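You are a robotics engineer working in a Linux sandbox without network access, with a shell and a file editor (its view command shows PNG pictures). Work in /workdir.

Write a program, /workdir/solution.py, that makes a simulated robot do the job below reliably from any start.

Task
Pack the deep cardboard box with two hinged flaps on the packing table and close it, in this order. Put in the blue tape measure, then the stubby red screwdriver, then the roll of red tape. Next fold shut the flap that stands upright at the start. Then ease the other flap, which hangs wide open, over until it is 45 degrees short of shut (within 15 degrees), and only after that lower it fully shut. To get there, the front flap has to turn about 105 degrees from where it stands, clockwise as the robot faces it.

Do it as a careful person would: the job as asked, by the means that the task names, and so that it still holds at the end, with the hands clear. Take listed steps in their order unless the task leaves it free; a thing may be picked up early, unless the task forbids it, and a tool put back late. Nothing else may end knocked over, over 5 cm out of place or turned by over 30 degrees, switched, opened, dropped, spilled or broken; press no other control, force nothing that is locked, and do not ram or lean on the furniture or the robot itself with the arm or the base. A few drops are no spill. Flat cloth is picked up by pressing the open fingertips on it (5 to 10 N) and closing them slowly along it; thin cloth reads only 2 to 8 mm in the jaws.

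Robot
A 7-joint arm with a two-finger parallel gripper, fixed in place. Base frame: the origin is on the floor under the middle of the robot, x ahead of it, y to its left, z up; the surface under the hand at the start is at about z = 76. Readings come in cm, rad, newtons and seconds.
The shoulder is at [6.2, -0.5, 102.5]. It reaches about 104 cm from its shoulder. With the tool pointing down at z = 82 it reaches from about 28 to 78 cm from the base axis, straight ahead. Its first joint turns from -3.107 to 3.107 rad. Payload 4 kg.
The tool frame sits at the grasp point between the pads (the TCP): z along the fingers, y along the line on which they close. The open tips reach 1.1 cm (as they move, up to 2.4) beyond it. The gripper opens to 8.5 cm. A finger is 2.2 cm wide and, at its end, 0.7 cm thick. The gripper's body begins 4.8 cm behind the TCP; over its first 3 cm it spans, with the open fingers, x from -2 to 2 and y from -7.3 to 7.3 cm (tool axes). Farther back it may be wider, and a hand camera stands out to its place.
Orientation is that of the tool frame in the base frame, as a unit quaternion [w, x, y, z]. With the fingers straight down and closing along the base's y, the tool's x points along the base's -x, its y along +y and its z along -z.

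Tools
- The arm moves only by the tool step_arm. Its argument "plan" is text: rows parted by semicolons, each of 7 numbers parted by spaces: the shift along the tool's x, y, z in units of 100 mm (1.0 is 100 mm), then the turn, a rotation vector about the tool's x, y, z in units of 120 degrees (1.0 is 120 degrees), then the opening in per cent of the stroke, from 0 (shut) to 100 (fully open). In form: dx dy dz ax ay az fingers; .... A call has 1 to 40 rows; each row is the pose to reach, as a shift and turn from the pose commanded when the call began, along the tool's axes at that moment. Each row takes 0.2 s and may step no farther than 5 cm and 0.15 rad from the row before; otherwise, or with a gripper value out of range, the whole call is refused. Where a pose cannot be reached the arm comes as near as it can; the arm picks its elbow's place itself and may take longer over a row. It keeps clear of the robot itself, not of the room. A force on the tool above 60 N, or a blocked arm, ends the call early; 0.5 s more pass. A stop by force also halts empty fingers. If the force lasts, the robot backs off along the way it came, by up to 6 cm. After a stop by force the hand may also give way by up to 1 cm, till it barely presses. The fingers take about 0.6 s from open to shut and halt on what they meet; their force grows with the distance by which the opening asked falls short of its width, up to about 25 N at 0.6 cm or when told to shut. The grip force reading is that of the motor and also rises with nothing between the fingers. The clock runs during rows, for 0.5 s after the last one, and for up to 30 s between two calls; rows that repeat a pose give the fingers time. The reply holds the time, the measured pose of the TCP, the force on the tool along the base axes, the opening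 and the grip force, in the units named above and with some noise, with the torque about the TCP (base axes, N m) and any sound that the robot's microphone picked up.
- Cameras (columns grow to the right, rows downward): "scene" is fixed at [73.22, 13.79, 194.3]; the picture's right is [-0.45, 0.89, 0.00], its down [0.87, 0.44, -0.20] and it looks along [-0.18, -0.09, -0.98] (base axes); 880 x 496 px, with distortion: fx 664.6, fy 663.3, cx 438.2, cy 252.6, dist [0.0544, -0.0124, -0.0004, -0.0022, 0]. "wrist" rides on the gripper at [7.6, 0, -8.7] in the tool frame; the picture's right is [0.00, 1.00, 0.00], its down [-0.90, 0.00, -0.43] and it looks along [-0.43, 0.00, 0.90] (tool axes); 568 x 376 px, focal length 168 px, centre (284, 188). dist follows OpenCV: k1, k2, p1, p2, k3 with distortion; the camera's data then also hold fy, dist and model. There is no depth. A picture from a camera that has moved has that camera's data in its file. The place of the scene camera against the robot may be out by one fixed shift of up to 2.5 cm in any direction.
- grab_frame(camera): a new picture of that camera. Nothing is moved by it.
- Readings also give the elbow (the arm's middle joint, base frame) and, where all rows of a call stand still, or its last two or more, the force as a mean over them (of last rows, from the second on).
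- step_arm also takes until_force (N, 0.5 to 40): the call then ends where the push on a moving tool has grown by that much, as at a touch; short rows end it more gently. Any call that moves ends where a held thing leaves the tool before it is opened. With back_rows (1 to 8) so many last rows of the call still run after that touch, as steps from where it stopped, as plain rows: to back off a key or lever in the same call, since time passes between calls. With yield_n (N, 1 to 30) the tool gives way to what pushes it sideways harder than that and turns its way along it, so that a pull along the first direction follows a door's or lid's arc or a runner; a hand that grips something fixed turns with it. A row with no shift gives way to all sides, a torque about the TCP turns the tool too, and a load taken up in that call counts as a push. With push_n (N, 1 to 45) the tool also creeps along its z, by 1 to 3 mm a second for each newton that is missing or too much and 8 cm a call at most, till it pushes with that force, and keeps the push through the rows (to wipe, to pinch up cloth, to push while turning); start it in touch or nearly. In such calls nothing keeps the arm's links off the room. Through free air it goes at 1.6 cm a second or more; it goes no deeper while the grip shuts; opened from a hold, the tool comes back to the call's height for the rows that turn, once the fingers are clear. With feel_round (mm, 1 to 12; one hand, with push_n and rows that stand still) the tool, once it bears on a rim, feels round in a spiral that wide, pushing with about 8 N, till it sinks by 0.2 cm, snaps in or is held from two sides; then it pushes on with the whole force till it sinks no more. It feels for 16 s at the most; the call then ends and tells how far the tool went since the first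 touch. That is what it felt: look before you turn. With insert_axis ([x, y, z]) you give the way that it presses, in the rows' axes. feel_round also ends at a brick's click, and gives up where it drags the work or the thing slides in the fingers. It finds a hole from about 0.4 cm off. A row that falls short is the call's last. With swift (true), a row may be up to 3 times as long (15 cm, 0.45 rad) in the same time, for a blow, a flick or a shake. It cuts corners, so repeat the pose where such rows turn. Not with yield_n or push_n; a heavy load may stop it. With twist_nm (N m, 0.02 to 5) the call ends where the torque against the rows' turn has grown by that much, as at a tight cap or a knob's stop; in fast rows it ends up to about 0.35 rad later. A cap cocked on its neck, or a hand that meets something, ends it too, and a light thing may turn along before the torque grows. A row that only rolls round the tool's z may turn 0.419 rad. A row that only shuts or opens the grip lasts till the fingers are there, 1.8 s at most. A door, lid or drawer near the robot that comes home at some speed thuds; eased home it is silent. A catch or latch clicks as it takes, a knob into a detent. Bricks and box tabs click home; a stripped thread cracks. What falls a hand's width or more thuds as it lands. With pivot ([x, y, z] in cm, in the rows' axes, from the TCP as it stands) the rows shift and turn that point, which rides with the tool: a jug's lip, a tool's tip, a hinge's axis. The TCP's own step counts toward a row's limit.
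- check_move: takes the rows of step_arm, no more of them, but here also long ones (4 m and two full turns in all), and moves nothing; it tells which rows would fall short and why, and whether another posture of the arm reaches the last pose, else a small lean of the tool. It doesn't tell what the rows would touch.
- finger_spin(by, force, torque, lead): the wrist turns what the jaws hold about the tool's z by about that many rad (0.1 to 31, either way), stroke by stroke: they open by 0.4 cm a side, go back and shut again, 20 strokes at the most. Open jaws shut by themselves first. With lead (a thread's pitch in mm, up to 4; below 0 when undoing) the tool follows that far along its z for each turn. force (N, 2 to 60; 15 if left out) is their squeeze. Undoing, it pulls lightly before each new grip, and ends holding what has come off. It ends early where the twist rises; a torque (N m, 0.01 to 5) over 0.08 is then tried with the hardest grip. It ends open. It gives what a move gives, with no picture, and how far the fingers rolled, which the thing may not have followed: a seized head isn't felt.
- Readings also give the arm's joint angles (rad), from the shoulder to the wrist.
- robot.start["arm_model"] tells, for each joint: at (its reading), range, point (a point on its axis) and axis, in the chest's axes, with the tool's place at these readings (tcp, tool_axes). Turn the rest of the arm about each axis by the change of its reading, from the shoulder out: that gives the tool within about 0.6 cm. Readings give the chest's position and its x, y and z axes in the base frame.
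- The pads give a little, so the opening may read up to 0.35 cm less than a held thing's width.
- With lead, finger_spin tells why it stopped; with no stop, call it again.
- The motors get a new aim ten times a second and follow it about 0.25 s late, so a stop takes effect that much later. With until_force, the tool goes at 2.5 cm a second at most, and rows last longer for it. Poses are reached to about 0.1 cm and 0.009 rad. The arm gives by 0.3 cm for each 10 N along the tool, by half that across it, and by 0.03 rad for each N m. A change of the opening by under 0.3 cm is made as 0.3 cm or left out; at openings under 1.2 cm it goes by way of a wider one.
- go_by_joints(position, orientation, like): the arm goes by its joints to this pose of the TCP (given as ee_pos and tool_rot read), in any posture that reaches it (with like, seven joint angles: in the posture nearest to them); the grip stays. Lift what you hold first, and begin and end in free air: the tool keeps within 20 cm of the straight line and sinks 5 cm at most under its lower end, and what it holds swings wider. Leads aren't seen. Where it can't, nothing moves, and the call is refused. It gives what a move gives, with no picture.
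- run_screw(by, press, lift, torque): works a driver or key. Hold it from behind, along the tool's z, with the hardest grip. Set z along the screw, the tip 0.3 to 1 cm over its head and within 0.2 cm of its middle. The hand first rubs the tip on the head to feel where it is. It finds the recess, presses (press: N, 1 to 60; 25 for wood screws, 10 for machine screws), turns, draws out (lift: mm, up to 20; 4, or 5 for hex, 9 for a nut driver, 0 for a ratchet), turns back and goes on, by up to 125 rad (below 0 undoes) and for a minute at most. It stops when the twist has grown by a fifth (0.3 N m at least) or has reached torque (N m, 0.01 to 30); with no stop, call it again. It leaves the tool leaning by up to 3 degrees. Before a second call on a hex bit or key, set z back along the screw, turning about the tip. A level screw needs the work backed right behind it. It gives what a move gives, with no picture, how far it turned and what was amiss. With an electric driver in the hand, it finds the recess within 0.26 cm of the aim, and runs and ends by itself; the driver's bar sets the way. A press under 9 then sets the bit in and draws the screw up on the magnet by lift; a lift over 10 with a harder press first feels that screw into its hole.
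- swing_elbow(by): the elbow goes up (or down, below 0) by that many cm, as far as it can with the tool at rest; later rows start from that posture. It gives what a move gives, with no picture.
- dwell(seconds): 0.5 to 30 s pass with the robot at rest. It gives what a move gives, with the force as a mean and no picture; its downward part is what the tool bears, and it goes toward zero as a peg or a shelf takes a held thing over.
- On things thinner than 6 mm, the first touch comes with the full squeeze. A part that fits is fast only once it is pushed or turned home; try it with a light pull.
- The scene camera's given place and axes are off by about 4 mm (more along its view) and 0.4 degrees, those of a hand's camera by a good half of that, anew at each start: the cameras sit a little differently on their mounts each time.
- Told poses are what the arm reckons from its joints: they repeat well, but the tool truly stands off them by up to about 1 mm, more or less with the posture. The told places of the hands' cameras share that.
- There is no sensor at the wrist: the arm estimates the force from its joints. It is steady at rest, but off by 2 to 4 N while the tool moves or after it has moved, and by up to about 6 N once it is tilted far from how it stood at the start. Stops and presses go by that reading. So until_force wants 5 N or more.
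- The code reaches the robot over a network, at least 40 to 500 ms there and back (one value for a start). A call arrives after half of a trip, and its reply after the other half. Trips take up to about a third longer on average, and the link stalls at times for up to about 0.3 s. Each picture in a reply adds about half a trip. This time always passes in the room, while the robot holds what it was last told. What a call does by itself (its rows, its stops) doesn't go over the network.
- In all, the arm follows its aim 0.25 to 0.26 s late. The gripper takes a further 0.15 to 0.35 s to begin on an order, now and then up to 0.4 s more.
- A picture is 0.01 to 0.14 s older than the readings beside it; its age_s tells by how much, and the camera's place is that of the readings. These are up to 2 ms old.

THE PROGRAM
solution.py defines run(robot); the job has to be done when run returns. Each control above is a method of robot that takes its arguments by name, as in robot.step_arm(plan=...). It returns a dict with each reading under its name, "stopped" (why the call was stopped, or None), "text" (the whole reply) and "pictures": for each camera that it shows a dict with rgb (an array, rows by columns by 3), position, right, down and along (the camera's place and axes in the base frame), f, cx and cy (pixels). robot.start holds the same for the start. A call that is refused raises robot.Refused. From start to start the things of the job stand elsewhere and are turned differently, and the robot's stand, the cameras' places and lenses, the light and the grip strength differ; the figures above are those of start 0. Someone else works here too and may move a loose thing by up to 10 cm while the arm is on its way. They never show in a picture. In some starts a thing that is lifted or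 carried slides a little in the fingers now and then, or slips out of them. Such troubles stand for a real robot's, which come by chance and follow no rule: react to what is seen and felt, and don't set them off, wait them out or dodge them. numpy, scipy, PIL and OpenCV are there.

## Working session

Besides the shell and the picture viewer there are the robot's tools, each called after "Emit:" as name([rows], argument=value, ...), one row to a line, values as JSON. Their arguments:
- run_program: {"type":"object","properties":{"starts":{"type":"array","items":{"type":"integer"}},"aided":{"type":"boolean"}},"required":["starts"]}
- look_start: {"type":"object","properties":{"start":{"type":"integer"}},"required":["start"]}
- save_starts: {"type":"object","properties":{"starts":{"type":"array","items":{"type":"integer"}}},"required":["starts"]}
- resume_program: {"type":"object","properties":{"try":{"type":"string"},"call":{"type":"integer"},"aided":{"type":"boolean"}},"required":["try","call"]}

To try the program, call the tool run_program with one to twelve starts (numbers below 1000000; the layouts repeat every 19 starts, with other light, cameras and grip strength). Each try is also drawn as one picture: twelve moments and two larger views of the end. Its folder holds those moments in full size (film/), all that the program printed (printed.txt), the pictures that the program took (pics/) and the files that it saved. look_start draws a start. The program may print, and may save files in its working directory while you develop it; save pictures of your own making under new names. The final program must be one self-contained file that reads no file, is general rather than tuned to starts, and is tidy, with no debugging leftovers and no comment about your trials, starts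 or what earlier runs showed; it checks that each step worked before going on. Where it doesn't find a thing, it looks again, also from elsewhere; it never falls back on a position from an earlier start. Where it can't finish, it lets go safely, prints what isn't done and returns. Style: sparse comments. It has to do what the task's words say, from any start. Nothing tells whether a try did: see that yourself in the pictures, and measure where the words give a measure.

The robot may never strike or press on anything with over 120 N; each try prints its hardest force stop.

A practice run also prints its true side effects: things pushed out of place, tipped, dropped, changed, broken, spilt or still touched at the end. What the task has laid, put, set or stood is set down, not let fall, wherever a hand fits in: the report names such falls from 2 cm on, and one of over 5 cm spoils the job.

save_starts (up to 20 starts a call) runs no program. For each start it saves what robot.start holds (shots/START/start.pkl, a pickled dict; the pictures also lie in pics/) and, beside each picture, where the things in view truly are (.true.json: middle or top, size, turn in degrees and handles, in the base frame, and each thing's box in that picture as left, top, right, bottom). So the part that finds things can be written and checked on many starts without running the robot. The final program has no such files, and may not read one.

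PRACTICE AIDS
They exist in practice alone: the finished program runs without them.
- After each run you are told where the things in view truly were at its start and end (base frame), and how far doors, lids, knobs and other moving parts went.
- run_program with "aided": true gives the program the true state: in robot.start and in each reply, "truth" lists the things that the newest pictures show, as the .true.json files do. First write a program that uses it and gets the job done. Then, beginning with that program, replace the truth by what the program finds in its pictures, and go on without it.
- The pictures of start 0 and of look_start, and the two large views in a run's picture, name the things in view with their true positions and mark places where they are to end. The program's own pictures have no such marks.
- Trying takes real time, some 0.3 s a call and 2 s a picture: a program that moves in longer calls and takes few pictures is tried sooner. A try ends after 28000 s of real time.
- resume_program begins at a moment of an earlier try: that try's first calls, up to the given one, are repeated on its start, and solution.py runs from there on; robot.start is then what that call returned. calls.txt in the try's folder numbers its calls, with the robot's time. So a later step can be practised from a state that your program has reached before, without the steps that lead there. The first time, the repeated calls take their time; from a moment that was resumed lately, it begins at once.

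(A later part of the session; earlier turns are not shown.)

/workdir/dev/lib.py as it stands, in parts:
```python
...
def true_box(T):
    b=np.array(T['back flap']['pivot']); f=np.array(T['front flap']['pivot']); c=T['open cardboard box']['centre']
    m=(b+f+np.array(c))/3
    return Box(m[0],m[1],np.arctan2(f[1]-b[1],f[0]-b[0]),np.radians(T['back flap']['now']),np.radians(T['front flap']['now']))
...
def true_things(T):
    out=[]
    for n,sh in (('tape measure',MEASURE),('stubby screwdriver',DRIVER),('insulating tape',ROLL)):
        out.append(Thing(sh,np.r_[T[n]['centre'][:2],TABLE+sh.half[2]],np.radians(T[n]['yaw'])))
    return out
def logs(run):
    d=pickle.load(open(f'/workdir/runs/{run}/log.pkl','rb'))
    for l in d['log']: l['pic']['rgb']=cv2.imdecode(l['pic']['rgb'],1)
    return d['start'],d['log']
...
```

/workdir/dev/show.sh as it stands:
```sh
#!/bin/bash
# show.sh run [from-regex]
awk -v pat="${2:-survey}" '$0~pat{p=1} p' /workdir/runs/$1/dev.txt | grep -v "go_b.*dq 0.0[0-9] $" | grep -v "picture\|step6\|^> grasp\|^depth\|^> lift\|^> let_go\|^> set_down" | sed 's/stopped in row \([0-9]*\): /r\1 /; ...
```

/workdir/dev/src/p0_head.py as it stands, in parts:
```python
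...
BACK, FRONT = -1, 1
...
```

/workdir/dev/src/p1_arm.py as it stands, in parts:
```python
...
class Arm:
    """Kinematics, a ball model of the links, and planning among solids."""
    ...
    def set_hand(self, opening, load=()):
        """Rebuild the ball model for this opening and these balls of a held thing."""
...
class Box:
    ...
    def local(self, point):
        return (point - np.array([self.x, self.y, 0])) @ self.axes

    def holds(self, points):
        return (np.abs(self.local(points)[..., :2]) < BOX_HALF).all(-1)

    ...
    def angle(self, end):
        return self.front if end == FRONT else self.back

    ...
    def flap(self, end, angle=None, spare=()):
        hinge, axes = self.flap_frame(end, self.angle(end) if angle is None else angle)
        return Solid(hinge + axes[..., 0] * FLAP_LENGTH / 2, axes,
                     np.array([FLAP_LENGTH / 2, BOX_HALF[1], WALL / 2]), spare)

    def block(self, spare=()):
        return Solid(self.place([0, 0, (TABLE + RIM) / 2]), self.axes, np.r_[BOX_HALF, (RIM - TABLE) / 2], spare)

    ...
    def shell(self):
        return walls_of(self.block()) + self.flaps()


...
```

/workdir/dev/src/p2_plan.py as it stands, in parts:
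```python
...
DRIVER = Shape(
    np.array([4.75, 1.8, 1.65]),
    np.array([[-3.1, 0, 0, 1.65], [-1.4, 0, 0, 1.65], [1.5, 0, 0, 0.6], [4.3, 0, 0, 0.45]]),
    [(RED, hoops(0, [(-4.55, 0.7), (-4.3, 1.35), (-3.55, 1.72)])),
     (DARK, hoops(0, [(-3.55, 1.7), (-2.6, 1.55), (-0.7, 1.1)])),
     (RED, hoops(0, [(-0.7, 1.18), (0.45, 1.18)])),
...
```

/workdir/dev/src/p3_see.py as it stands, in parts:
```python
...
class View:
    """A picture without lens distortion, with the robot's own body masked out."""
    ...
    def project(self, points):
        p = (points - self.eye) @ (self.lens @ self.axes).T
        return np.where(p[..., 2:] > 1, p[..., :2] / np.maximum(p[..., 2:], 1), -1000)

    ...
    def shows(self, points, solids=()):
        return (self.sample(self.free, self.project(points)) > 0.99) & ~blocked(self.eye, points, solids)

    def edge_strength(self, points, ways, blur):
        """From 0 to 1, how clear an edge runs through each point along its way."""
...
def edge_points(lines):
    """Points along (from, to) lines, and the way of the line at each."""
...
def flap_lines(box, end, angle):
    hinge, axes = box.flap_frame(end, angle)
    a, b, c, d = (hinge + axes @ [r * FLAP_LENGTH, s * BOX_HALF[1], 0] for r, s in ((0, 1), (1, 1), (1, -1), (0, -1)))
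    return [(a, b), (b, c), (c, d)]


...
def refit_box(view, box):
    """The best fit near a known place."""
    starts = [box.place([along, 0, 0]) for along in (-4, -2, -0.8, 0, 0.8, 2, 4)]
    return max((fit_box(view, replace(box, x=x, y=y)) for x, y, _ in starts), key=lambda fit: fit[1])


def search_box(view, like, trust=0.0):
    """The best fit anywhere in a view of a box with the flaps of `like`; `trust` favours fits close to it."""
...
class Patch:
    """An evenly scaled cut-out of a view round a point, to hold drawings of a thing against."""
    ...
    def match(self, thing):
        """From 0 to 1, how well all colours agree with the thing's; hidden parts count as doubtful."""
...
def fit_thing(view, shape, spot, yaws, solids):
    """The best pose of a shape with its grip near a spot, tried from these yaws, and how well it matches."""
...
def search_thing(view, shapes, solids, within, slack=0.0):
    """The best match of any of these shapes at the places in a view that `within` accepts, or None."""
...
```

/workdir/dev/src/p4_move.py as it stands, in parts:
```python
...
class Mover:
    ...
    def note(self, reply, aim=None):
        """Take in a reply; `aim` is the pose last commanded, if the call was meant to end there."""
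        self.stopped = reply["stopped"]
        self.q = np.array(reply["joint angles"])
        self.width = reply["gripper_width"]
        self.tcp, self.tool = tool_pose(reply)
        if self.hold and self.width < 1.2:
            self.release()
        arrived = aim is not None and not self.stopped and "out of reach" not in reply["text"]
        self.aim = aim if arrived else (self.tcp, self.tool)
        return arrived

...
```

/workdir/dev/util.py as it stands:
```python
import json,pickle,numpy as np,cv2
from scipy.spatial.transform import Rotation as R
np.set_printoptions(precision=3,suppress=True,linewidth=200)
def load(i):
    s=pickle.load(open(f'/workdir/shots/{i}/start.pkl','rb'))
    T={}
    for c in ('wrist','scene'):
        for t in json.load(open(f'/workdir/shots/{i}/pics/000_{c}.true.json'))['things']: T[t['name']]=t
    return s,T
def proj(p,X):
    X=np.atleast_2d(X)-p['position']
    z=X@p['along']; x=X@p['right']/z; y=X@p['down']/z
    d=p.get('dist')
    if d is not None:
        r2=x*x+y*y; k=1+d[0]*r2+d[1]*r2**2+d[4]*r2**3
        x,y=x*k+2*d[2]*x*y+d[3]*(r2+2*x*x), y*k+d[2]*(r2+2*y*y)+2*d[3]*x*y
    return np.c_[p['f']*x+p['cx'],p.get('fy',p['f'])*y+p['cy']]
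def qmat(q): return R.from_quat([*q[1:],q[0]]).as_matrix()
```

Emit:
run_program(starts=[61,62,63,64,65,66,67,68,69,70,71,72], aided=true)

```text
start 61: the program ran to its end; ended at 466 s after 245 calls; force stops 0; side effects: none; picture: runs/024_start61/film.png
truly, at the start (base frame, cm): tape measure middle [50.0, 31.6, 79.3], turned 71.0 degrees; open cardboard box middle [77.0, -6.4, 89.5], turned -46.0 degrees; stubby screwdriver middle [48.4, -5.2, 77.6], turned -94.0 degrees; insulating tape middle [48.3, 6.7, 76.9], turned -35.0 degrees; back flap middle [91.3, 7.3, 112.6], turned to 90.0 degrees (shut 0.0, open 170.0); front flap middle [56.6, -25.9, 107.9], turned to 150.3 degrees (shut 0.0, open 170.0)
truly, at the end (base frame, cm): tape measure middle [83.2, 1.5, 79.7], turned -86.0 degrees; open cardboard box middle [77.0, -6.4, 89.5], turned -46.0 degrees; insulating tape middle [79.9, -4.6, 77.3], turned 4.0 degrees; back flap middle [84.4, 0.7, 103.2], turned to 0.2 degrees (shut 0.0, open 170.0); front flap middle [69.6, -13.4, 103.2], turned to 0.5 degrees (shut 0.0, open 170.0)
truly, parts that move: back flap turns from 0 (shut) to 170 (open) degrees: 90 at the start, 0.2 to 90 on the way, 0.2 at the end; front flap turns from 0 (shut) to 170 (open) degrees: 150.3 at the start, 0.5 to 150.8 on the way, 0.5 at the end
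The screwdriver left the hand over the box and is nowhere outside it.
The roll of tape left the hand over the box and is nowhere outside it.
The box is packed and shut.
calls 245 cpu 54 stops 4 approaches 8 pushes 3

start 62: the program ran to its end; ended at 309 s after 132 calls; force stops 0; side effects: none; picture: runs/024_start62/film.png
truly, at the start (base frame, cm): tape measure middle [78.7, 20.8, 79.3], turned 178.0 degrees; open cardboard box middle [70.0, -7.4, 89.5], turned 3.0 degrees; stubby screwdriver middle [47.8, 10.3, 77.6], turned 33.0 degrees; insulating tape middle [33.7, 4.8, 76.9], turned -143.0 degrees; back flap middle [69.0, 12.3, 112.6], turned to 90.0 degrees (shut 0.0, open 170.0); front flap middle [71.4, -35.6, 107.9], turned to 150.3 degrees (shut 0.0, open 170.0)
truly, at the end (base frame, cm): open cardboard box middle [70.0, -7.4, 89.5], turned 3.0 degrees; insulating tape middle [67.9, -7.7, 77.3], turned 175.0 degrees; back flap middle [69.5, 2.9, 103.2], turned to 0.3 degrees (shut 0.0, open 170.0); front flap middle [70.5, -17.5, 103.3], turned to 0.8 degrees (shut 0.0, open 170.0)
truly, parts that move: back flap turns from 0 (shut) to 170 (open) degrees: 90 at the start, 0.3 to 90 on the way, 0.3 at the end; front flap turns from 0 (shut) to 170 (open) degrees: 150.3 at the start, 0.8 to 150.7 on the way, 0.8 at the end
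The box is packed and shut.
calls 132 cpu 34 stops 1 approaches 4 pushes 3

start 63: the program ran to its end; ended at 339 s after 150 calls; force stops 0; side effects: none; picture: runs/024_start63/film.png
truly, at the start (base frame, cm): tape measure middle [71.6, 30.4, 79.3], turned 177.0 degrees; open cardboard box middle [54.8, -18.0, 89.5], turned 106.0 degrees; stubby screwdriver middle [40.0, 19.9, 77.6], turned -66.0 degrees; insulating tape middle [53.8, 35.4, 76.9], turned 64.0 degrees; back flap middle [35.8, -23.6, 112.6], turned to 90.0 degrees (shut 0.0, open 170.0); front flap middle [81.9, -10.1, 107.9], turned to 150.3 degrees (shut 0.0, open 170.0)
truly, at the end (base frame, cm): open cardboard box middle [54.8, -18.0, 89.5], turned 106.0 degrees; back flap middle [44.9, -20.9, 103.2], turned to 0.3 degrees (shut 0.0, open 170.0); front flap middle [64.5, -15.2, 103.2], turned to 0.6 degrees (shut 0.0, open 170.0)
truly, parts that move: back flap turns from 0 (shut) to 170 (open) degrees: 90 at the start, 0.3 to 90 on the way, 0.3 at the end; front flap turns from 0 (shut) to 170 (open) degrees: 150.3 at the start, 0.6 to 150.7 on the way, 0.6 at the end
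The box is packed and shut.
calls 150 cpu 33 stops 2 approaches 5 pushes 3

start 64: the program ran to its end; ended at 318 s after 121 calls; force stops 0; side effects: none; picture: runs/024_start64/film.png
truly, at the start (base frame, cm): tape measure middle [64.9, -38.2, 79.3], turned -115.0 degrees; open cardboard box middle [36.6, -61.7, 89.5], turned -63.0 degrees; stubby screwdriver middle [60.7, -29.3, 77.6], turned 179.0 degrees; insulating tape middle [40.7, -23.5, 76.9], turned 33.0 degrees; back flap middle [54.3, -52.7, 112.6], turned to 90.0 degrees (shut 0.0, open 170.0); front flap middle [11.4, -74.4, 107.9], turned to 150.3 degrees (shut 0.0, open 170.0)
truly, at the end (base frame, cm): open cardboard box middle [36.6, -61.7, 89.5], turned -63.0 degrees; insulating tape middle [35.8, -60.6, 77.3], turned 46.0 degrees; back flap middle [45.8, -57.0, 103.2], turned to 0.2 degrees (shut 0.0, open 170.0); front flap middle [27.6, -66.2, 103.3], turned to 1.0 degrees (shut 0.0, open 170.0)
truly, parts that move: back flap turns from 0 (shut) to 170 (open) degrees: 90 at the start, 0.2 to 90 on the way, 0.2 at the end; front flap turns from 0 (shut) to 170 (open) degrees: 150.3 at the start, 1 to 150.8 on the way, 1 at the end
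The box is packed and shut.
calls 121 cpu 37 stops 0 approaches 3 pushes 3

start 65: the program ran to its end; ended at 392 s after 178 calls; force stops 0; side effects: none; picture: runs/024_start65/film.png
truly, at the start (base frame, cm): tape measure middle [49.5, 25.0, 79.3], turned 159.0 degrees; open cardboard box middle [84.1, 6.9, 89.5], turned -177.0 degrees; stubby screwdriver middle [45.5, 2.5, 77.6], turned -98.0 degrees; insulating tape middle [59.2, -10.8, 76.9], turned 104.0 degrees; back flap middle [85.2, -12.9, 112.6], turned to 90.0 degrees (shut 0.0, open 170.0); front flap middle [82.5, 35.0, 107.9], turned to 150.3 degrees (shut 0.0, open 170.0)
truly, at the end (base frame, cm): open cardboard box middle [84.2, 6.9, 89.5], turned -177.0 degrees; insulating tape middle [86.3, 6.2, 77.3], turned 174.0 degrees; back flap middle [84.8, -3.4, 103.1], turned to 0.0 degrees (shut 0.0, open 170.0); front flap middle [83.7, 17.0, 103.2], turned to 0.5 degrees (shut 0.0, open 170.0)
truly, parts that move: back flap turns from 0 (shut) to 170 (open) degrees: 90 at the start, 0 to 90 on the way, 0 at the end; front flap turns from 0 (shut) to 170 (open) degrees: 150.3 at the start, 0.5 to 151 on the way, 0.5 at the end
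The box is packed and shut.
calls 178 cpu 45 stops 2 approaches 5 pushes 3

start 66: the program ran to its end; ended at 455 s after 166 calls; force stops 0; side effects: none; picture: runs/024_start66/film.png
truly, at the start (base frame, cm): tape measure middle [47.7, 20.1, 79.3], turned -177.0 degrees; open cardboard box middle [81.6, -1.4, 89.5], turned 173.0 degrees; stubby screwdriver middle [47.6, 33.5, 77.6], turned -66.0 degrees; insulating tape middle [50.1, -11.2, 76.9], turned -24.0 degrees; back flap middle [79.1, -21.0, 112.6], turned to 90.0 degrees (shut 0.0, open 170.0); front flap middle [85.2, 26.6, 107.9], turned to 150.3 degrees (shut 0.0, open 170.0)
truly, at the end (base frame, cm): open cardboard box middle [81.6, -1.4, 89.5], turned 173.0 degrees; insulating tape middle [80.8, -0.9, 77.3], turned 26.0 degrees; back flap middle [80.3, -11.6, 103.1], turned to -0.0 degrees (shut 0.0, open 170.0); front flap middle [82.9, 8.6, 103.2], turned to 0.4 degrees (shut 0.0, open 170.0)
truly, parts that move: back flap turns from 0 (shut) to 170 (open) degrees: 90 at the start, 0 to 90 on the way, -0 at the end; front flap turns from 0 (shut) to 170 (open) degrees: 150.3 at the start, 0.4 to 150.8 on the way, 0.4 at the end
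The box is packed and shut.
calls 166 cpu 44 stops 2 approaches 7 pushes 3

start 67: the program ran to its end; ended at 319 s after 131 calls; force stops 0; side effects: none; picture: runs/024_start67/film.png
truly, at the start (base frame, cm): tape measure middle [68.2, 20.0, 79.3], turned 95.0 degrees; open cardboard box middle [49.8, -22.4, 89.5], turned 132.0 degrees; stubby screwdriver middle [59.9, 18.7, 77.6], turned -82.0 degrees; insulating tape middle [29.3, 25.6, 76.9], turned 179.0 degrees; back flap middle [35.2, -35.8, 112.6], turned to 90.0 degrees (shut 0.0, open 170.0); front flap middle [70.6, -3.4, 107.9], turned to 150.3 degrees (shut 0.0, open 170.0)
truly, at the end (base frame, cm): open cardboard box middle [49.8, -22.4, 89.5], turned 132.0 degrees; insulating tape middle [48.8, -21.5, 77.3], turned 131.0 degrees; back flap middle [42.2, -29.4, 103.1], turned to -0.0 degrees (shut 0.0, open 170.0); front flap middle [57.3, -15.6, 103.2], turned to 0.1 degrees (shut 0.0, open 170.0)
truly, parts that move: back flap turns from 0 (shut) to 170 (open) degrees: 90 at the start, -0 to 90 on the way, -0 at the end; front flap turns from 0 (shut) to 170 (open) degrees: 150.3 at the start, 0.1 to 150.7 on the way, 0.1 at the end
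The box is packed and shut.
calls 131 cpu 37 stops 0 approaches 3 pushes 3

start 68: the program ran to its end; ended at 339 s after 133 calls; force stops 0; side effects: none; picture: runs/024_start68/film.png
truly, at the start (base frame, cm): tape measure middle [49.6, 17.0, 79.3], turned 90.0 degrees; open cardboard box middle [84.6, -10.0, 89.5], turned 174.0 degrees; stubby screwdriver middle [40.4, 25.0, 77.6], turned 81.0 degrees; insulating tape middle [47.3, -12.3, 76.9], turned -17.0 degrees; back flap middle [82.7, -29.7, 112.6], turned to 90.0 degrees (shut 0.0, open 170.0); front flap middle [87.3, 18.1, 107.9], turned to 150.3 degrees (shut 0.0, open 170.0)
truly, at the end (base frame, cm): tape measure middle [87.5, -16.9, 79.7], turned -54.0 degrees; open cardboard box middle [84.6, -10.0, 89.5], turned 174.0 degrees; insulating tape middle [85.9, -8.9, 77.3], turned -79.0 degrees; back flap middle [83.6, -20.3, 103.1], turned to 0.1 degrees (shut 0.0, open 170.0); front flap middle [85.6, 0.1, 103.2], turned to 0.4 degrees (shut 0.0, open 170.0)
truly, parts that move: back flap turns from 0 (shut) to 170 (open) degrees: 90 at the start, 0.1 to 90 on the way, 0.1 at the end; front flap turns from 0 (shut) to 170 (open) degrees: 150.3 at the start, 0.4 to 150.8 on the way, 0.4 at the end
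The box is packed and shut.
calls 133 cpu 30 stops 0 approaches 3 pushes 3

start 69: the program ran to its end; ended at 293 s after 128 calls; force stops 0; side effects: none; picture: runs/024_start69/film.png
truly, at the start (base frame, cm): tape measure middle [30.1, 40.2, 79.3], turned 53.0 degrees; open cardboard box middle [75.7, 6.5, 89.5], turned -176.0 degrees; stubby screwdriver middle [40.4, 24.8, 77.6], turned 112.0 degrees; insulating tape middle [55.9, 12.5, 76.9], turned 149.0 degrees; back flap middle [77.2, -13.3, 112.6], turned to 90.0 degrees (shut 0.0, open 170.0); front flap middle [73.5, 34.6, 107.9], turned to 150.3 degrees (shut 0.0, open 170.0)
truly, at the end (base frame, cm): open cardboard box middle [75.7, 6.5, 89.5], turned -176.0 degrees; insulating tape middle [74.6, 7.0, 77.3], turned 48.0 degrees; back flap middle [76.5, -3.8, 103.2], turned to 0.3 degrees (shut 0.0, open 170.0); front flap middle [74.9, 16.6, 103.2], turned to 0.2 degrees (shut 0.0, open 170.0)
truly, parts that move: back flap turns from 0 (shut) to 170 (open) degrees: 90 at the start, 0.3 to 90 on the way, 0.3 at the end; front flap turns from 0 (shut) to 170 (open) degrees: 150.3 at the start, 0.2 to 150.7 on the way, 0.2 at the end
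The box is packed and shut.
calls 128 cpu 31 stops 0 approaches 4 pushes 3

start 70: the program ran to its end; ended at 298 s after 128 calls; force stops 0; side effects: none; picture: runs/024_start70/film.png
truly, at the start (base frame, cm): tape measure middle [45.4, 66.0, 79.3], turned -157.0 degrees; open cardboard box middle [58.6, 22.9, 89.5], turned -90.0 degrees; stubby screwdriver middle [42.1, 52.7, 77.6], turned -104.0 degrees; insulating tape middle [33.3, 44.8, 76.9], turned 44.0 degrees; back flap middle [78.4, 23.0, 112.6], turned to 90.0 degrees (shut 0.0, open 170.0); front flap middle [30.4, 22.6, 107.9], turned to 150.3 degrees (shut 0.0, open 170.0)
truly, at the end (base frame, cm): open cardboard box middle [58.6, 22.9, 89.5], turned -90.0 degrees; back flap middle [68.9, 22.9, 103.1], turned to -0.0 degrees (shut 0.0, open 170.0); front flap middle [48.5, 22.8, 103.2], turned to 0.3 degrees (shut 0.0, open 170.0)
truly, parts that move: back flap turns from 0 (shut) to 170 (open) degrees: 90 at the start, 0 to 90 on the way, -0 at the end; front flap turns from 0 (shut) to 170 (open) degrees: 150.3 at the start, 0.3 to 150.7 on the way, 0.3 at the end
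The box is packed and shut.
calls 128 cpu 31 stops 0 approaches 3 pushes 3

start 71: the program ran to its end; ended at 190 s after 103 calls; force stops 0; side effects: stubby screwdriver on the floor; picture: runs/024_start71/film.png
truly, at the start (base frame, cm): tape measure middle [38.0, 69.3, 79.3], turned -2.0 degrees; open cardboard box middle [50.8, 36.2, 89.5], turned -31.0 degrees; stubby screwdriver middle [25.6, 56.7, 77.6], turned -82.0 degrees; insulating tape middle [8.0, 60.4, 76.9], turned -91.0 degrees; back flap middle [60.9, 53.2, 112.6], turned to 90.0 degrees (shut 0.0, open 170.0); front flap middle [36.3, 12.0, 107.9], turned to 150.3 degrees (shut 0.0, open 170.0)
truly, at the end (base frame, cm): tape measure middle [55.4, 45.9, 79.7], turned 3.0 degrees; open cardboard box middle [50.8, 36.2, 89.5], turned -31.0 degrees; insulating tape middle [8.0, 60.4, 76.9], turned -91.0 degrees; back flap middle [60.9, 53.2, 112.6], turned to 90.0 degrees (shut 0.0, open 170.0); front flap middle [36.3, 12.0, 107.9], turned to 150.4 degrees (shut 0.0, open 170.0)
truly, parts that move: back flap turns from 0 (shut) to 170 (open) degrees: 90 at the start, 90 to 90 on the way, 90 at the end; front flap turns from 0 (shut) to 170 (open) degrees: 150.3 at the start, 150.3 to 150.4 on the way, 150.4 at the end
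Stopped: the screwdriver was not found. Not done: put in the screwdriver, put in the roll of tape, shut the upright flap, ease the other flap to 45 degrees, shut the other flap.
calls 103 cpu 21 stops 1 approaches 3 pushes 0

start 72: the program ran to its end; ended at 408 s after 153 calls; force stops 0; side effects: none; picture: runs/024_start72/film.png
truly, at the start (base frame, cm): tape measure middle [46.3, 29.4, 79.3], turned -154.0 degrees; open cardboard box middle [77.7, 16.5, 89.5], turned 173.0 degrees; stubby screwdriver middle [50.4, -1.5, 77.6], turned 160.0 degrees; insulating tape middle [56.9, -20.1, 76.9], turned 40.0 degrees; back flap middle [75.4, -3.2, 112.6], turned to 90.0 degrees (shut 0.0, open 170.0); front flap middle [81.0, 44.5, 107.9], turned to 150.3 degrees (shut 0.0, open 170.0)
truly, at the end (base frame, cm): open cardboard box middle [77.7, 16.5, 89.5], turned 173.0 degrees; stubby screwdriver middle [76.3, 27.1, 78.0], turned 132.0 degrees; insulating tape middle [76.5, 16.3, 77.3], turned 99.0 degrees; back flap middle [76.5, 6.3, 103.2], turned to 0.2 degrees (shut 0.0, open 170.0); front flap middle [81.0, 44.5, 107.8], turned to 150.9 degrees (shut 0.0, open 170.0)
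truly, parts that move: back flap turns from 0 (shut) to 170 (open) degrees: 90 at the start, 0.2 to 90 on the way, 0.2 at the end; front flap turns from 0 (shut) to 170 (open) degrees: 150.3 at the start, 150.3 to 150.9 on the way, 150.9 at the end
Stopped: the flap would not stay where it was pushed. Not done: shut the upright flap, ease the other flap to 45 degrees, shut the other flap.
calls 153 cpu 47 stops 0 approaches 4 pushes 4
```

```bash
cd /workdir/dev && sed -n '/> fold/,$p' ../runs/024_start72/dev.txt | grep -v "go_b" | cut -c1-140; grep -n "search_box\|refit_box\|survey" ../runs/024_start72/dev.txt | head -20
```

```text
> fold (-1, 0, 5)
  #116 step t299.3 [79.99, 18.19, 110.92] F[1.5, -0.3, -0.2] w0.00 g27 
best_path gap 2.51
travel dev 0.08
  #121 step t317.0 [72.22, 11.71, 108.52] F[1.7, 1.3, -1.3] w0.00 g26 
  #122 step t321.6 [72.13, 12.12, 106.1] F[1.3, 1.1, 0.6] w0.00 g26 
  #123 step t323.7 [73.11, 8.98, 112.56] F[0.0, 2.3, 0.1] w0.00 g26 
> measure_flap
> find_box
  #125 picture wrist find_box
search_box 0.56 err [ 0.27 -0.15] -0.2deg
  #126 picture scene measure_flap
flap_angle 13 true [0.6, 150.8]
best_path gap 2.71
  #129 step t341.7 [76.08, 12.81, 108.17] F[1.3, -0.9, 0.2] w0.00 g26 
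  #130 step t346.0 [75.5, 13.11, 106.04] F[0.1, -1.4, -0.7] w0.00 g26 
  #131 step t348.8 [76.88, 11.81, 111.88] F[1.3, -1.1, -2.1] w0.00 g26 
> measure_flap
> find_box
  #134 picture wrist find_box
search_box 0.55 err [ 0.27 -0.15] -0.3deg
  #135 picture scene measure_flap
flap_angle 12 true [0.6, 150.8]
best_path gap 2.71
  #138 step t367.8 [71.91, 13.39, 107.98] F[1.0, -0.6, 1.7] w0.00 g26 
  #139 step t371.9 [71.33, 13.8, 105.96] F[0.4, -1.3, 0.5] w0.00 g26 
  #140 step t374.2 [72.93, 12.57, 111.94] F[-0.9, -1.3, -0.3] w0.00 g26 
> measure_flap
> find_box
  #143 picture wrist find_box
search_box 0.54 err [ 0.28 -0.12] -0.2deg
  #144 picture scene measure_flap
flap_angle 14 true [0.2, 150.9]
best_path gap 2.90
  #147 step t392.6 [77.58, 12.83, 108.31] F[1.7, -2.3, 1.1] w0.00 g26 
  #148 step t396.9 [77.18, 13.12, 106.04] F[1.1, -0.2, -1.3] w0.00 g26 
  #149 step t399.1 [78.58, 12.14, 112.31] F[-0.5, -0.4, -0.2] w0.00 g26 
> measure_flap
> find_box
  #152 picture wrist find_box
search_box 0.55 err [ 0.28 -0.11] -0.2deg
  #153 picture scene measure_flap
flap_angle 13 true [0.2, 150.9]
> let_go
1:> survey
2:  #1 picture scene survey
3:search_box 0.59 err [0.42 0.58] -0.2deg
8:search_box 0.58 err [ 9.95 -0.33] 0.2deg
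11:search_box 0.57 err [0.37 0.22] -0.5deg
14:search_box 0.53 err [-0.28 -0.1 ] 0.0deg
15:  #9 picture scene survey
23:survey err [-0.28 -0.1 ] 0.0deg shift [ 0.6 -0.8  0. ]
98:refit_box 0.49 err [0.32 0.1 ] -0.5deg
153:refit_box 0.46 err [0.71 0.29] -0.1deg
200:refit_box 0.58 err [0.57 0.16] -0.5deg
227:search_box 0.56 err [ 0.27 -0.15] -0.2deg
241:search_box 0.55 err [ 0.27 -0.15] -0.3deg
255:search_box 0.54 err [ 0.28 -0.12] -0.2deg
269:search_box 0.55 err [ 0.28 -0.11] -0.2deg
```

```bash
cd /workdir/dev && sed -n '/> pack:screwdriver/,$p' ../runs/024_start71/dev.txt | head -42 | cut -c1-170
```

```text
> pack:screwdriver
> locate:screwdriver
  #32 picture scene locate:screwdriver
spot screwdriver s0 m0.87 err 0.55 0deg true [25.6, 56.7, 77.6] tilt 0
> grasp:screwdriver
best_path gap 4.77
> approach:screwdriver
  #33 step t78.2 [60.08, 45.75, 111.3] F[0.0, -0.4, -1.6] w6.23 g0 
  #34 go_b t80.2 [48.29, 50.15, 111.84] F[2.1, 1.3, -1.1] w6.23 g0 dq 0.01 
  #35 go_b t82.3 [35.63, 54.87, 102.73] F[2.5, -0.7, 0.3] w6.23 g0 dq 0.03 
  #36 go_b t83.5 [31.2, 56.04, 96.36] F[1.8, 0.2, -0.4] w6.23 g0 dq 0.01 
  #37 go_b t84.6 [25.71, 58.41, 89.73] F[2.8, -1.6, -0.1] w6.23 g0 dq 0.05 
  #38 picture wrist approach:screwdriver
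spot screwdriver s0 m0.87 err 0.23 -4deg true [25.6, 56.7, 77.6] tilt 0
spot roll of tape s0 m0.95 err 0.16 0deg true [8.0, 60.4, 76.9] tilt 0
best_path gap 4.77
  #39 step10 t90.8 [25.19, 59.07, 78.65] F[2.2, 0.0, -1.2] w6.23 g0 
  #40 picture wrist approach:screwdriver
fit_thing at grasp m0.90 moved 0.15
  #41 step t93.2 [25.18, 59.07, 78.71] F[1.8, -0.2, -1.6] w3.60 g28 
best_path gap 2.80
> lift
  #42 picture wrist lift
  #43 step t96.3 [25.23, 58.75, 89.8] F[0.9, -1.7, -3.1] w3.60 g28 
  #44 picture wrist lift
depth_in_hand -0.2
depth_in_hand -0.0
lift True
> put_in:screwdriver
  #45 go_b t98.7 [33.4, 55.72, 104.57] F[1.7, -0.1, -1.7] w0.00 g21 dq 0.01 STOP[the held thing left the tool; the commanded pose is now the measured one] heard: thud, th
travel FAILED
put_in False
> let_go
> locate:screwdriver
  #46 picture scene locate:screwdriver
spot screwdriver s0 m0.87 err 4.03 -24deg true [20.4, 40.6, 78.3] tilt 107
> grasp:screwdriver
best_path gap 4.77
> approach:screwdriver
  #47 step t101.1 [33.39, 55.73, 104.61] F[1.5, 0.2, -1.6] w6.19 g0 heard: thud, thud, thud, thud
  #48 go_b t103.4 [24.68, 44.24, 89.74] F[1.5, -1.3, 1.5] w6.19 g0 dq 0.03 
  #49 picture wrist approach:screwdriver
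```

View /workdir/runs/024_start71/film.png

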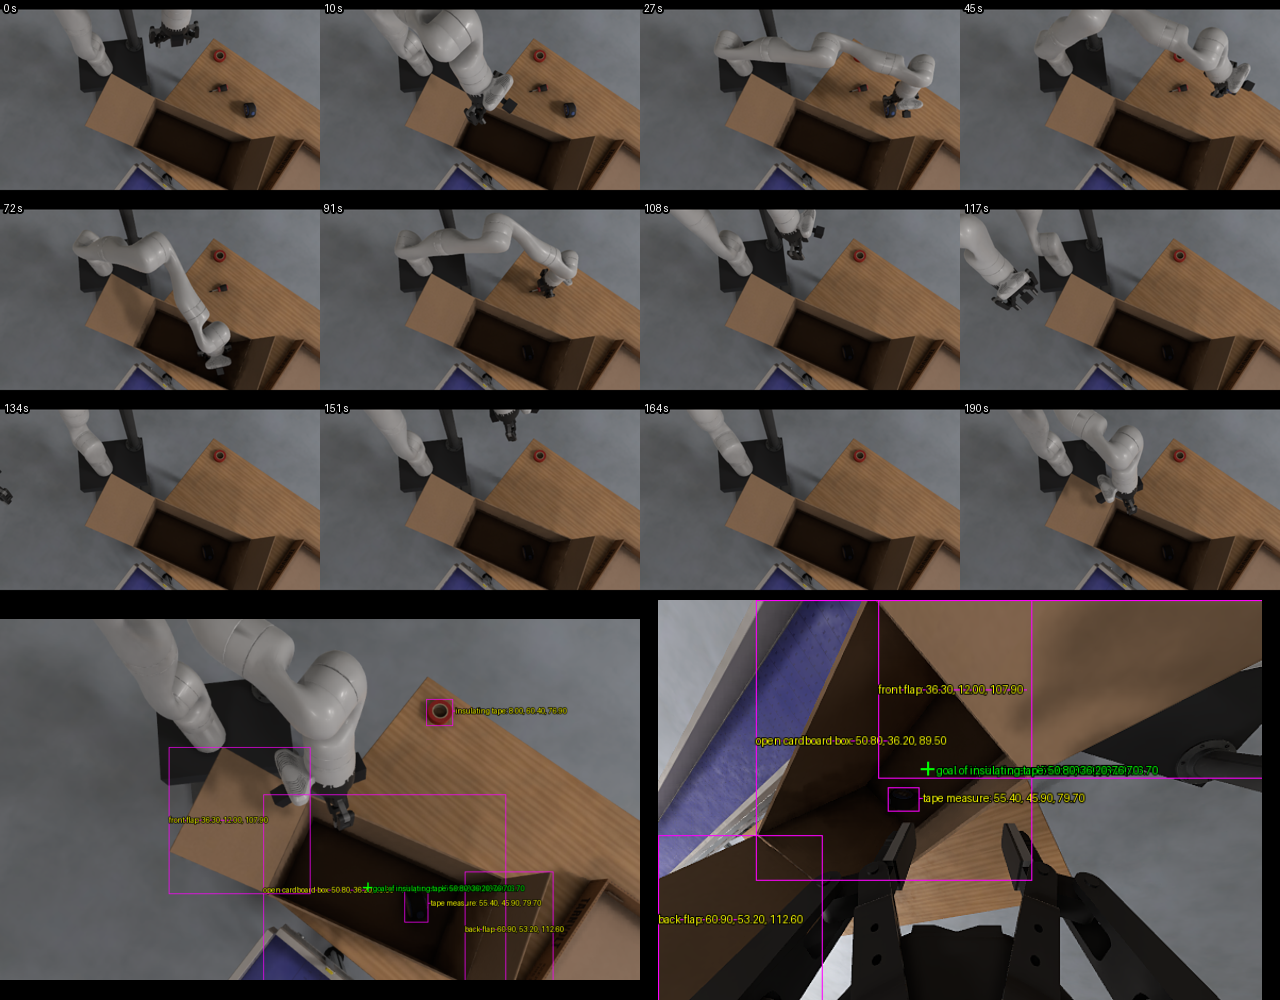

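```bash
cd /workdir/dev && export OMP_NUM_THREADS=1 && sed -n '/#49 /,$p' ../runs/024_start71/dev.txt | grep -v "go_b.*dq" | head -12 | cut -c1-150; cat > d13.py <<'E'
from lib import *
st,L=logs('024_start72')
ls=[l for l in L if l['n'] in (125,126)]
ims=[]
for l in ls:
    p=l['pic']; im=p['rgb'][...,::-1].copy()
    ims.append(im)
a=cv2.resize(ims[0],None,fx=1.55,fy=1.55); b=ims[1]
a=a[:,:880]; 
cv2.imwrite('/tmp/a.png',np.vstack([a,b[:,:a.shape[1]]]))
E
python d13.py
```

```text
  #49 picture wrist approach:screwdriver
spot screwdriver NONE true [34.0, 62.1, 1.6] tilt 22
spot roll of tape s0 m0.96 err 0.14 0deg true [8.0, 60.4, 76.9] tilt 0
> locate:screwdriver
  #50 picture scene locate:screwdriver
spot screwdriver NONE true [34.0, 62.1, 1.6] tilt 22
  #51 picture wrist locate:screwdriver
spot screwdriver NONE true [34.0, 62.1, 1.6] tilt 22
  #54 picture scene locate:screwdriver
spot screwdriver NONE true [34.0, 62.1, 1.6] tilt 22
  #55 picture wrist locate:screwdriver
spot screwdriver NONE true [34.0, 62.1, 1.6] tilt 22
```

View /tmp/a.png

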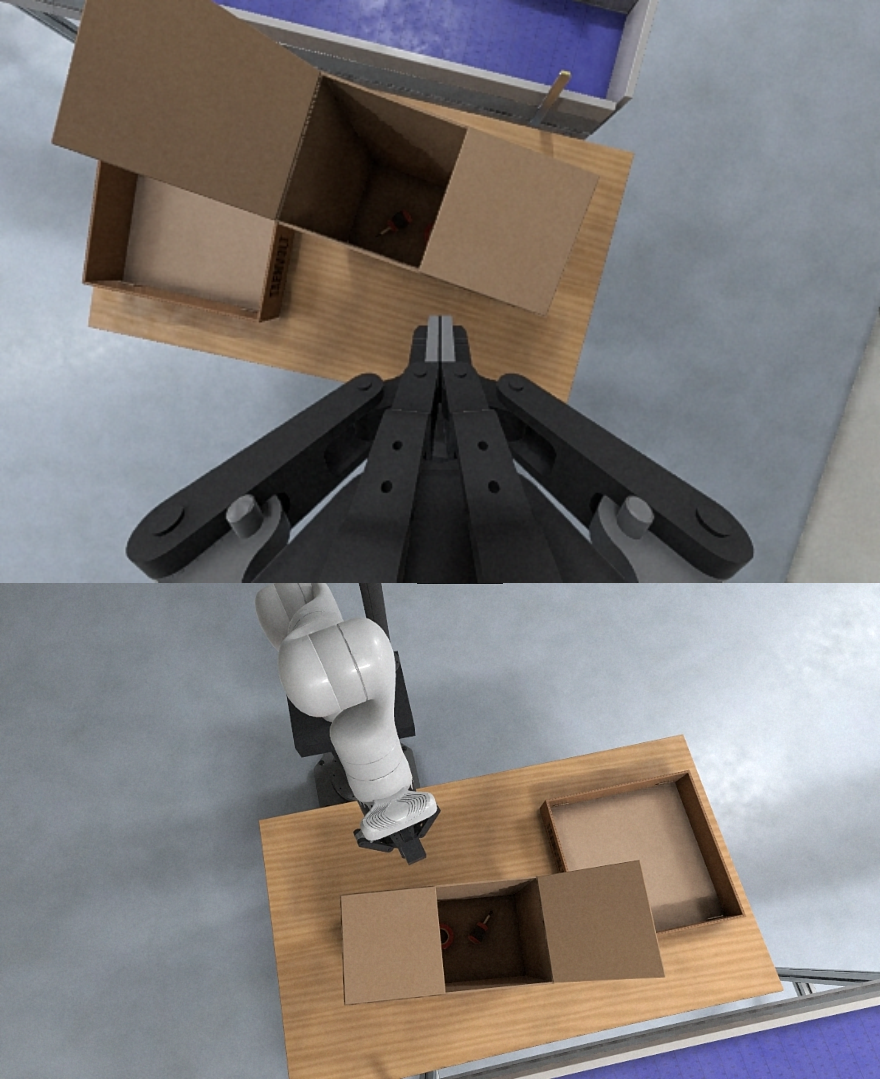

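```bash
cd /workdir/dev && export OMP_NUM_THREADS=1 && cat > d13.py <<'E'
from lib import *
st,L=logs('024_start72')
ls=[l for l in L if l['n'] in (125,126)]
arm=Arm(st); arm.set_hand(0); q=np.array(ls[0]['state']['joint angles'])
tb=true_box(ls[0]['truth']); tb=replace(tb,back=0.0)
w=View(ls[0]['pic'],arm,q); box,s=search_box(w,tb,0.25); print(tb.local(np.array([box.x,box.y,0])),s)
sc=View(ls[1]['pic'],arm,q,2.5,np.array([.6,-.8,0]))
for a in range(0,22,2):
    pts,ways=edge_points(flap_lines(box,BACK,np.radians(a)))
    out=[]
    for v in (w,sc):
        m=v.shows(pts,[box.block(),box.flap(FRONT)]); e=v.edge_strength(pts,ways,1.0)
        n=len(pts); k=[slice(0,14),slice(14,30),slice(30,44)]
        out.append(' '.join('%2d:%.2f'%(m[j].sum(),(e*m)[j].sum()/max(m[j].sum(),1)) for j in k))
    print(a,' | '.join(out))
b2,s2=refit_box(sc,box); print(tb.local(np.array([b2.x,b2.y,0])),np.degrees(b2.yaw-tb.yaw),s2)
ims=[]
for v,l in ((w,ls[0]),(sc,ls[1])):
    im=np.uint8(np.clip(np.exp(v.log)-8,0,255))[...,::-1]; K=4
    c=v.project(box.flap(BACK).centre).astype(int); r=80
    im=cv2.resize(im[c[1]-r:c[1]+r,c[0]-r:c[0]+r],None,fx=K,fy=K,interpolation=cv2.INTER_CUBIC)
    for a,col in ((0,(0,255,0)),(13,(0,0,255))):
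        for p in v.project(edge_points(flap_lines(box,BACK,np.radians(a)))[0]): cv2.circle(im,tuple(np.int32((p-c+r+.5)*K)),2,col,-1)
    ims.append(im)
cv2.imwrite('/tmp/a.png',np.hstack(ims))
E
python d13.py
```

```text
[ 0.309 -0.123  0.   ] 0.5580379326439622
0 14:0.72 16:0.81 14:0.14 | 11:0.24 16:0.00 14:0.45
2 14:0.72 16:0.73 14:0.12 | 10:0.20 16:0.00 14:0.40
4 14:0.71 16:0.72 14:0.07 | 10:0.16 16:0.02 14:0.32
6 14:0.71 16:0.71 14:0.19 |  9:0.10 16:0.04 14:0.28
8 14:0.71 16:0.73 14:0.25 |  9:0.06 16:0.12 14:0.27
10 14:0.70 16:0.75 14:0.28 |  9:0.07 16:0.36 14:0.28
12 14:0.69 16:0.78 14:0.24 |  9:0.07 16:0.64 14:0.28
14 14:0.68 16:0.79 14:0.18 |  9:0.10 16:0.78 14:0.31
16 14:0.65 16:0.75 14:0.16 |  9:0.14 16:0.81 14:0.30
18 14:0.62 16:0.74 14:0.19 |  9:0.17 16:0.82 14:0.24
20 14:0.61 16:0.66 14:0.15 |  9:0.18 16:0.74 14:0.19
[-0.325 -0.371  0.   ] 0.2578310078088675 0.5796741778734015
```

View /tmp/a.png

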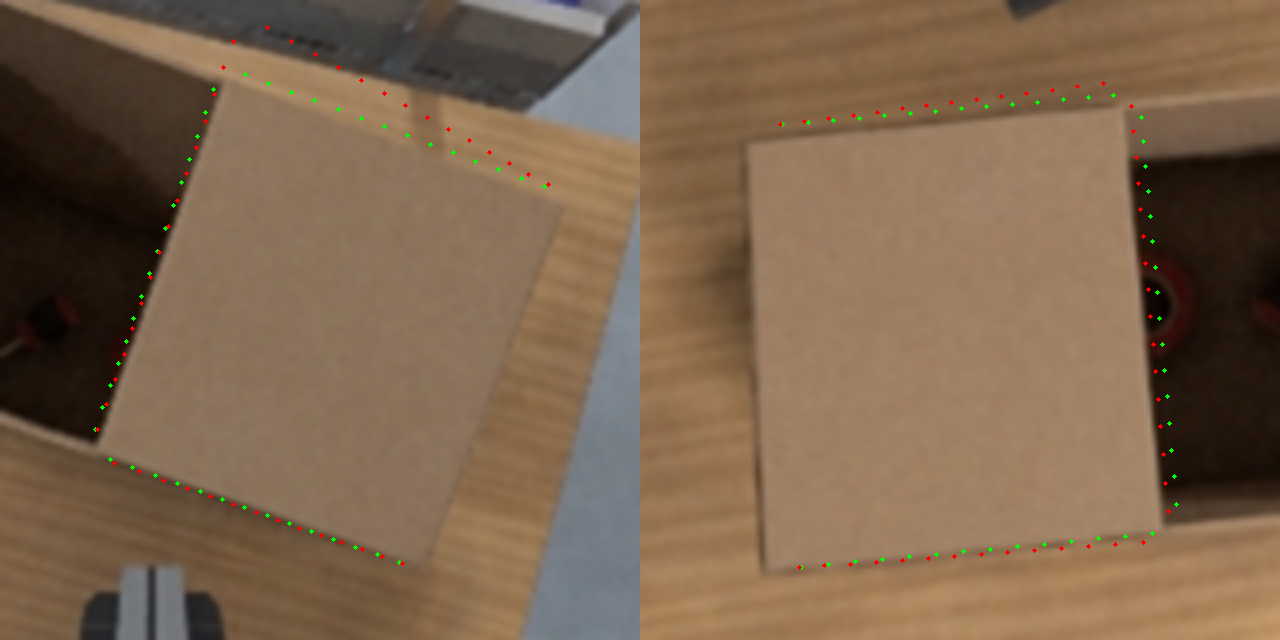

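```bash
cd /workdir/dev && ./show.sh 024_start61 pack | sed '/> fold/,$d' | grep -v "^best_path gap\|go_b.*dq [01].... *$\|g0 $" | uniq -c | cut -c6-150 | head -120
```

```text
 1 > pack:measure
 1 > locate:measure
 3 spot tape measure NONE true [50.0, 31.6, 79.3] tilt 1
 1 spot tape measure s0 m0.75 err 1.05 -143deg true [50.0, 31.6, 79.3] tilt 1
 1 > approach:measure
 1 spot tape measure s0 m0.95 err 0.20 -0deg true [50.0, 31.6, 79.3] tilt 1
 1 spot screwdriver s0 m0.65 err 11.33 18deg true [48.4, -5.2, 77.6] tilt 0
 1 spot roll of tape NONE true [48.3, 6.7, 76.9] tilt 0
 1 > approach:measure
 1 spot tape measure s0 m0.95 err 0.32 -0deg true [50.0, 31.6, 79.3] tilt 1
 1 spot screwdriver NONE true [48.4, -5.2, 77.6] tilt 0
 1 spot roll of tape s0 m0.76 err 0.82 0deg true [48.3, 6.7, 76.9] tilt 0
 1 fit_thing at grasp m0.87 moved 0.11
 1   #20 step t46.4 [49.89, 31.86, 79.31] F[-0.8, 1.0, 3.2] w3.33 g23 
 1   #22 step t49.4 [49.7, 31.63, 90.34] F[1.0, 1.1, -2.1] w3.33 g24 
 1 lift True
 1 > put_in:measure
 1 refit_box 0.44 err [-0.22  0.25] 0.9deg
 1   #30 step15 t75.6 [82.33, 0.7, 84.62] F[0.0, 1.3, -1.5] w3.33 g24 
 1   #32 step t81.2 [82.96, 1.17, 80.75] F[-0.5, 0.3, -1.8] w3.33 g23 
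 1 spot_in_box tape measure s0 m0.81 err 0.62 -4deg true [83.2, 1.5, 79.7] tilt 1
 1 put_in True
 1 > pack:screwdriver
 1 > locate:screwdriver
 1 spot screwdriver s0 m0.74 err 4.03 -176deg true [48.4, -5.2, 77.6] tilt 0
 1 > approach:screwdriver
 1 spot screwdriver s0 m0.86 err 0.38 -0deg true [48.4, -5.2, 77.6] tilt 0
 1 spot roll of tape s0 m0.97 err 0.22 0deg true [48.3, 6.7, 76.9] tilt 0
 1 fit_thing at grasp m0.55 moved 3.98
 1 spot screwdriver s0 m0.88 err 0.31 6deg true [41.9, -4.7, 77.6] tilt 22
 1 spot roll of tape s0 m0.98 err 0.22 0deg true [48.3, 6.7, 76.9] tilt 0
 1 > approach:screwdriver
 1 spot screwdriver s0 m0.75 err 4.20 -176deg true [41.9, -4.7, 77.6] tilt 22
 1 spot roll of tape s0 m0.80 err 0.32 0deg true [48.3, 6.7, 76.9] tilt 0
 1 fit_thing at grasp m0.75 moved 0.25
 1   #57 step t136.7 [42.47, -2.86, 78.69] F[-0.6, 0.6, 2.7] w3.55 g24 
 1   #59 step t138.9 [42.47, -2.9, 83.67] F[-1.1, -0.3, -0.1] w0.00 g19 STOP[r6 the held thing left the tool
 1   #60 step t140.4 [42.4, -2.83, 89.76] F[-1.1, -0.1, -0.8] w0.00 g19 
 1 lift False
 1 > locate:screwdriver
 1 spot screwdriver NONE true [42.3, -4.6, 77.6] tilt 0
 1 spot screwdriver s0 m0.79 err 4.16 -178deg true [42.3, -4.6, 77.6] tilt 0
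 1 > approach:screwdriver
 1 spot screwdriver s0 m0.86 err 0.18 0deg true [42.3, -4.6, 77.6] tilt 0
 1 spot roll of tape s0 m0.98 err 0.30 0deg true [48.3, 6.7, 76.9] tilt 0
 1 fit_thing at grasp m0.87 moved 0.21
 1   #70 step t161.4 [42.63, -2.2, 78.64] F[-0.2, -0.6, 1.6] w3.52 g24 
 1   #72 step t164.4 [42.45, -2.24, 89.73] F[0.1, 0.4, 0.5] w3.52 g24 
 1 lift True
 1 > put_in:screwdriver
 1   #77 go_b t172.4 [72.57, -3.14, 113.88] F[0.1, -1.4, 1.3] w0.28 g3 dq 0.02 STOP[the held thing left the tool
 1 travel FAILED
 1 put_in False
 1 > locate:screwdriver
16 spot screwdriver NONE true [70.6, -10.3, 77.7] tilt 114
 1 travel dev 0.17
 2 spot screwdriver NONE true [70.6, -10.3, 77.7] tilt 114
 1 travel dev 1.12
 2 spot screwdriver NONE true [70.6, -10.3, 77.7] tilt 114
 1 > search_in_box:screwdriver
 1 spot_in_box screwdriver s0 m0.77 err 0.65 -6deg true [70.6, -10.3, 77.7] tilt 114
 1 search_in_box True
 1 > pack:tape
 1 > locate:tape
 1 spot roll of tape s0 m0.96 err 0.45 0deg true [48.3, 6.7, 76.9] tilt 0
 1 > approach:tape
 1 spot roll of tape s0 m0.97 err 0.32 0deg true [48.3, 6.7, 76.9] tilt 0
 1 fit_thing at grasp m0.92 moved 0.07
 1   #130 step t253.3 [48.4, 7.03, 78.15] F[-1.2, -1.0, 0.6] w6.00 g24 
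 1   #132 step t256.3 [48.08, 6.99, 89.12] F[0.7, -1.5, 1.1] w6.00 g24 
 1 lift False
 1   #135 step15 t260.5 [48.36, 7.03, 83.14] F[0.4, 0.4, 0.9] w6.00 g24 
 1   #137 step t265.4 [48.36, 7.03, 79.59] F[-1.0, -0.8, -0.3] w6.00 g24 
 1 > locate:tape
 1 spot roll of tape NONE true [48.3, 7.0, 76.9] tilt 0
 1 spot roll of tape s0 m0.97 err 0.32 0deg true [48.3, 7.0, 76.9] tilt 0
 1 > approach:tape
 1 spot roll of tape s0 m0.97 err 0.27 0deg true [48.3, 7.0, 76.9] tilt 0
 1 fit_thing at grasp m0.93 moved 0.11
 1   #148 step t282.1 [48.44, 7.3, 78.14] F[1.3, 1.0, 0.1] w6.00 g24 
 1   #150 step t285.3 [48.08, 7.25, 89.15] F[-0.4, -1.0, -0.5] w6.00 g24 
 1 lift True
 1 > put_in:tape
 1   #152 go_b t286.8 [52.32, 7.1, 93.67] F[0.0, -0.9, 0.5] w0.85 g0 dq 0.02 STOP[the held thing left the tool
 1 travel FAILED
 1 put_in False
 1 > locate:tape
 1 spot roll of tape NONE true [56.3, 6.8, 76.9] tilt 0
 1 spot roll of tape s0 m0.96 err 0.25 0deg true [56.3, 6.8, 76.9] tilt 0
 1 > approach:tape
 1 spot roll of tape s0 m0.97 err 0.32 0deg true [56.3, 6.8, 76.9] tilt 0
 1 fit_thing at grasp m0.94 moved 0.11
 1   #160 step t298.5 [56.37, 7.17, 78.17] F[1.1, 0.0, 1.0] w6.05 g23 
 1   #162 step t301.7 [56.08, 7.12, 89.17] F[-1.0, -1.1, 0.7] w6.05 g23 
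 1 lift True
 1 > put_in:tape
 1   #167 go_b t308.3 [76.37, -1.14, 113.17] F[-1.8, 0.3, -0.6] w0.93 g0 dq 0.05 STOP[the held thing left the tool
 1 travel FAILED
 1 put_in False
 1 > locate:tape
16 spot roll of tape NONE true [79.9, -4.6, 77.3] tilt 0
 1 travel dev 0.24
 2 spot roll of tape NONE true [79.9, -4.6, 77.3] tilt 0
 1 travel dev 1.07
 2 spot roll of tape NONE true [79.9, -4.6, 77.3] tilt 0
 1 > search_in_box:tape
 1 spot_in_box roll of tape s0 m0.80 err 0.32 0deg true [79.9, -4.6, 77.3] tilt 0
 1 search_in_box True
```

```bash
cd /workdir/dev && export OMP_NUM_THREADS=1 && cat > t_flip.py <<'E'
from lib import *
import sys,os
for run in sorted(os.listdir('/workdir/runs')):
    if not run.startswith(tuple(sys.argv[1:])): continue
    txt=open(f'/workdir/runs/{run}/dev.txt').read().split('\n')
    bad=[];n=None
    for t in txt:
        if ' picture ' in t: n=int(t.split()[0][1:]); cam=t.split()[2]; tag=t.split()[3]
        if t.startswith('spot screwdriver s0') and abs(int(t.split()[6][:-3]))>100 and cam=='wrist' and 'screwdriver' in tag: bad.append(n)
    if not bad: continue
    st,L=logs(run); arm=Arm(st)
    for l in L:
        if l['n'] not in bad: continue
        arm.set_hand(l['state']['gripper_width']); v=View(l['pic'],arm,np.array(l['state']['joint angles']))
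        box=true_box(l['truth']); t=true_things(l['truth'])[1]
        got=search_thing(v,[DRIVER],box.shell(),lambda at:~box.holds(at))
        if got is None: print(run,l['n'],'none'); continue
        a,m=fit_thing(v,DRIVER,t.grip,[t.yaw],box.shell())
        print(run,l['n'],'found %.2f dyaw %4.0f'%(Patch(v,got.grip,box.shell()).match(got),np.degrees(np.angle(np.exp(1j*(got.yaw-t.yaw))))),'true %.2f'%m,'grip err %.2f'%np.linalg.norm(got.grip-t.grip),l['truth']['stubby screwdriver']['tilt'])
E
python t_flip.py 015 020 021 022 023 024
```

```text
020_start32 115 found 0.72 dyaw -172 true 0.91 grip err 0.74 154
021_start40 37 found 0.81 dyaw -174 true 0.88 grip err 0.38 0
021_start41 41 found 0.77 dyaw  137 true 0.77 grip err 1.41 34
021_start46 57 found 0.78 dyaw  174 true 0.89 grip err 0.50 78
021_start46 70 found 0.79 dyaw  167 true 0.91 grip err 0.51 78
021_start48 43 found 0.89 dyaw   -3 true 0.89 grip err 0.15 0
022_start37 73 found 0.80 dyaw -179 true 0.88 grip err 0.46 166
022_start41 39 found 0.79 dyaw -171 true 0.84 grip err 0.34 20
022_start41 43 found 0.79 dyaw -171 true 0.89 grip err 0.64 20
022_start41 48 found 0.79 dyaw -173 true 0.87 grip err 0.55 20
022_start41 55 found 0.78 dyaw -166 true 0.88 grip err 0.63 20
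022_start41 60 found 0.79 dyaw -173 true 0.89 grip err 0.59 20
022_start41 64 found 0.77 dyaw -174 true 0.88 grip err 0.74 20
022_start41 69 found 0.77 dyaw -170 true 0.89 grip err 0.37 20
023_start58 41 found 0.76 dyaw -178 true 0.92 grip err 0.51 0
024_start61 54 found 0.76 dyaw -176 true 0.84 grip err 0.57 22
024_start61 63 found 0.80 dyaw -178 true 0.86 grip err 0.57 0
```

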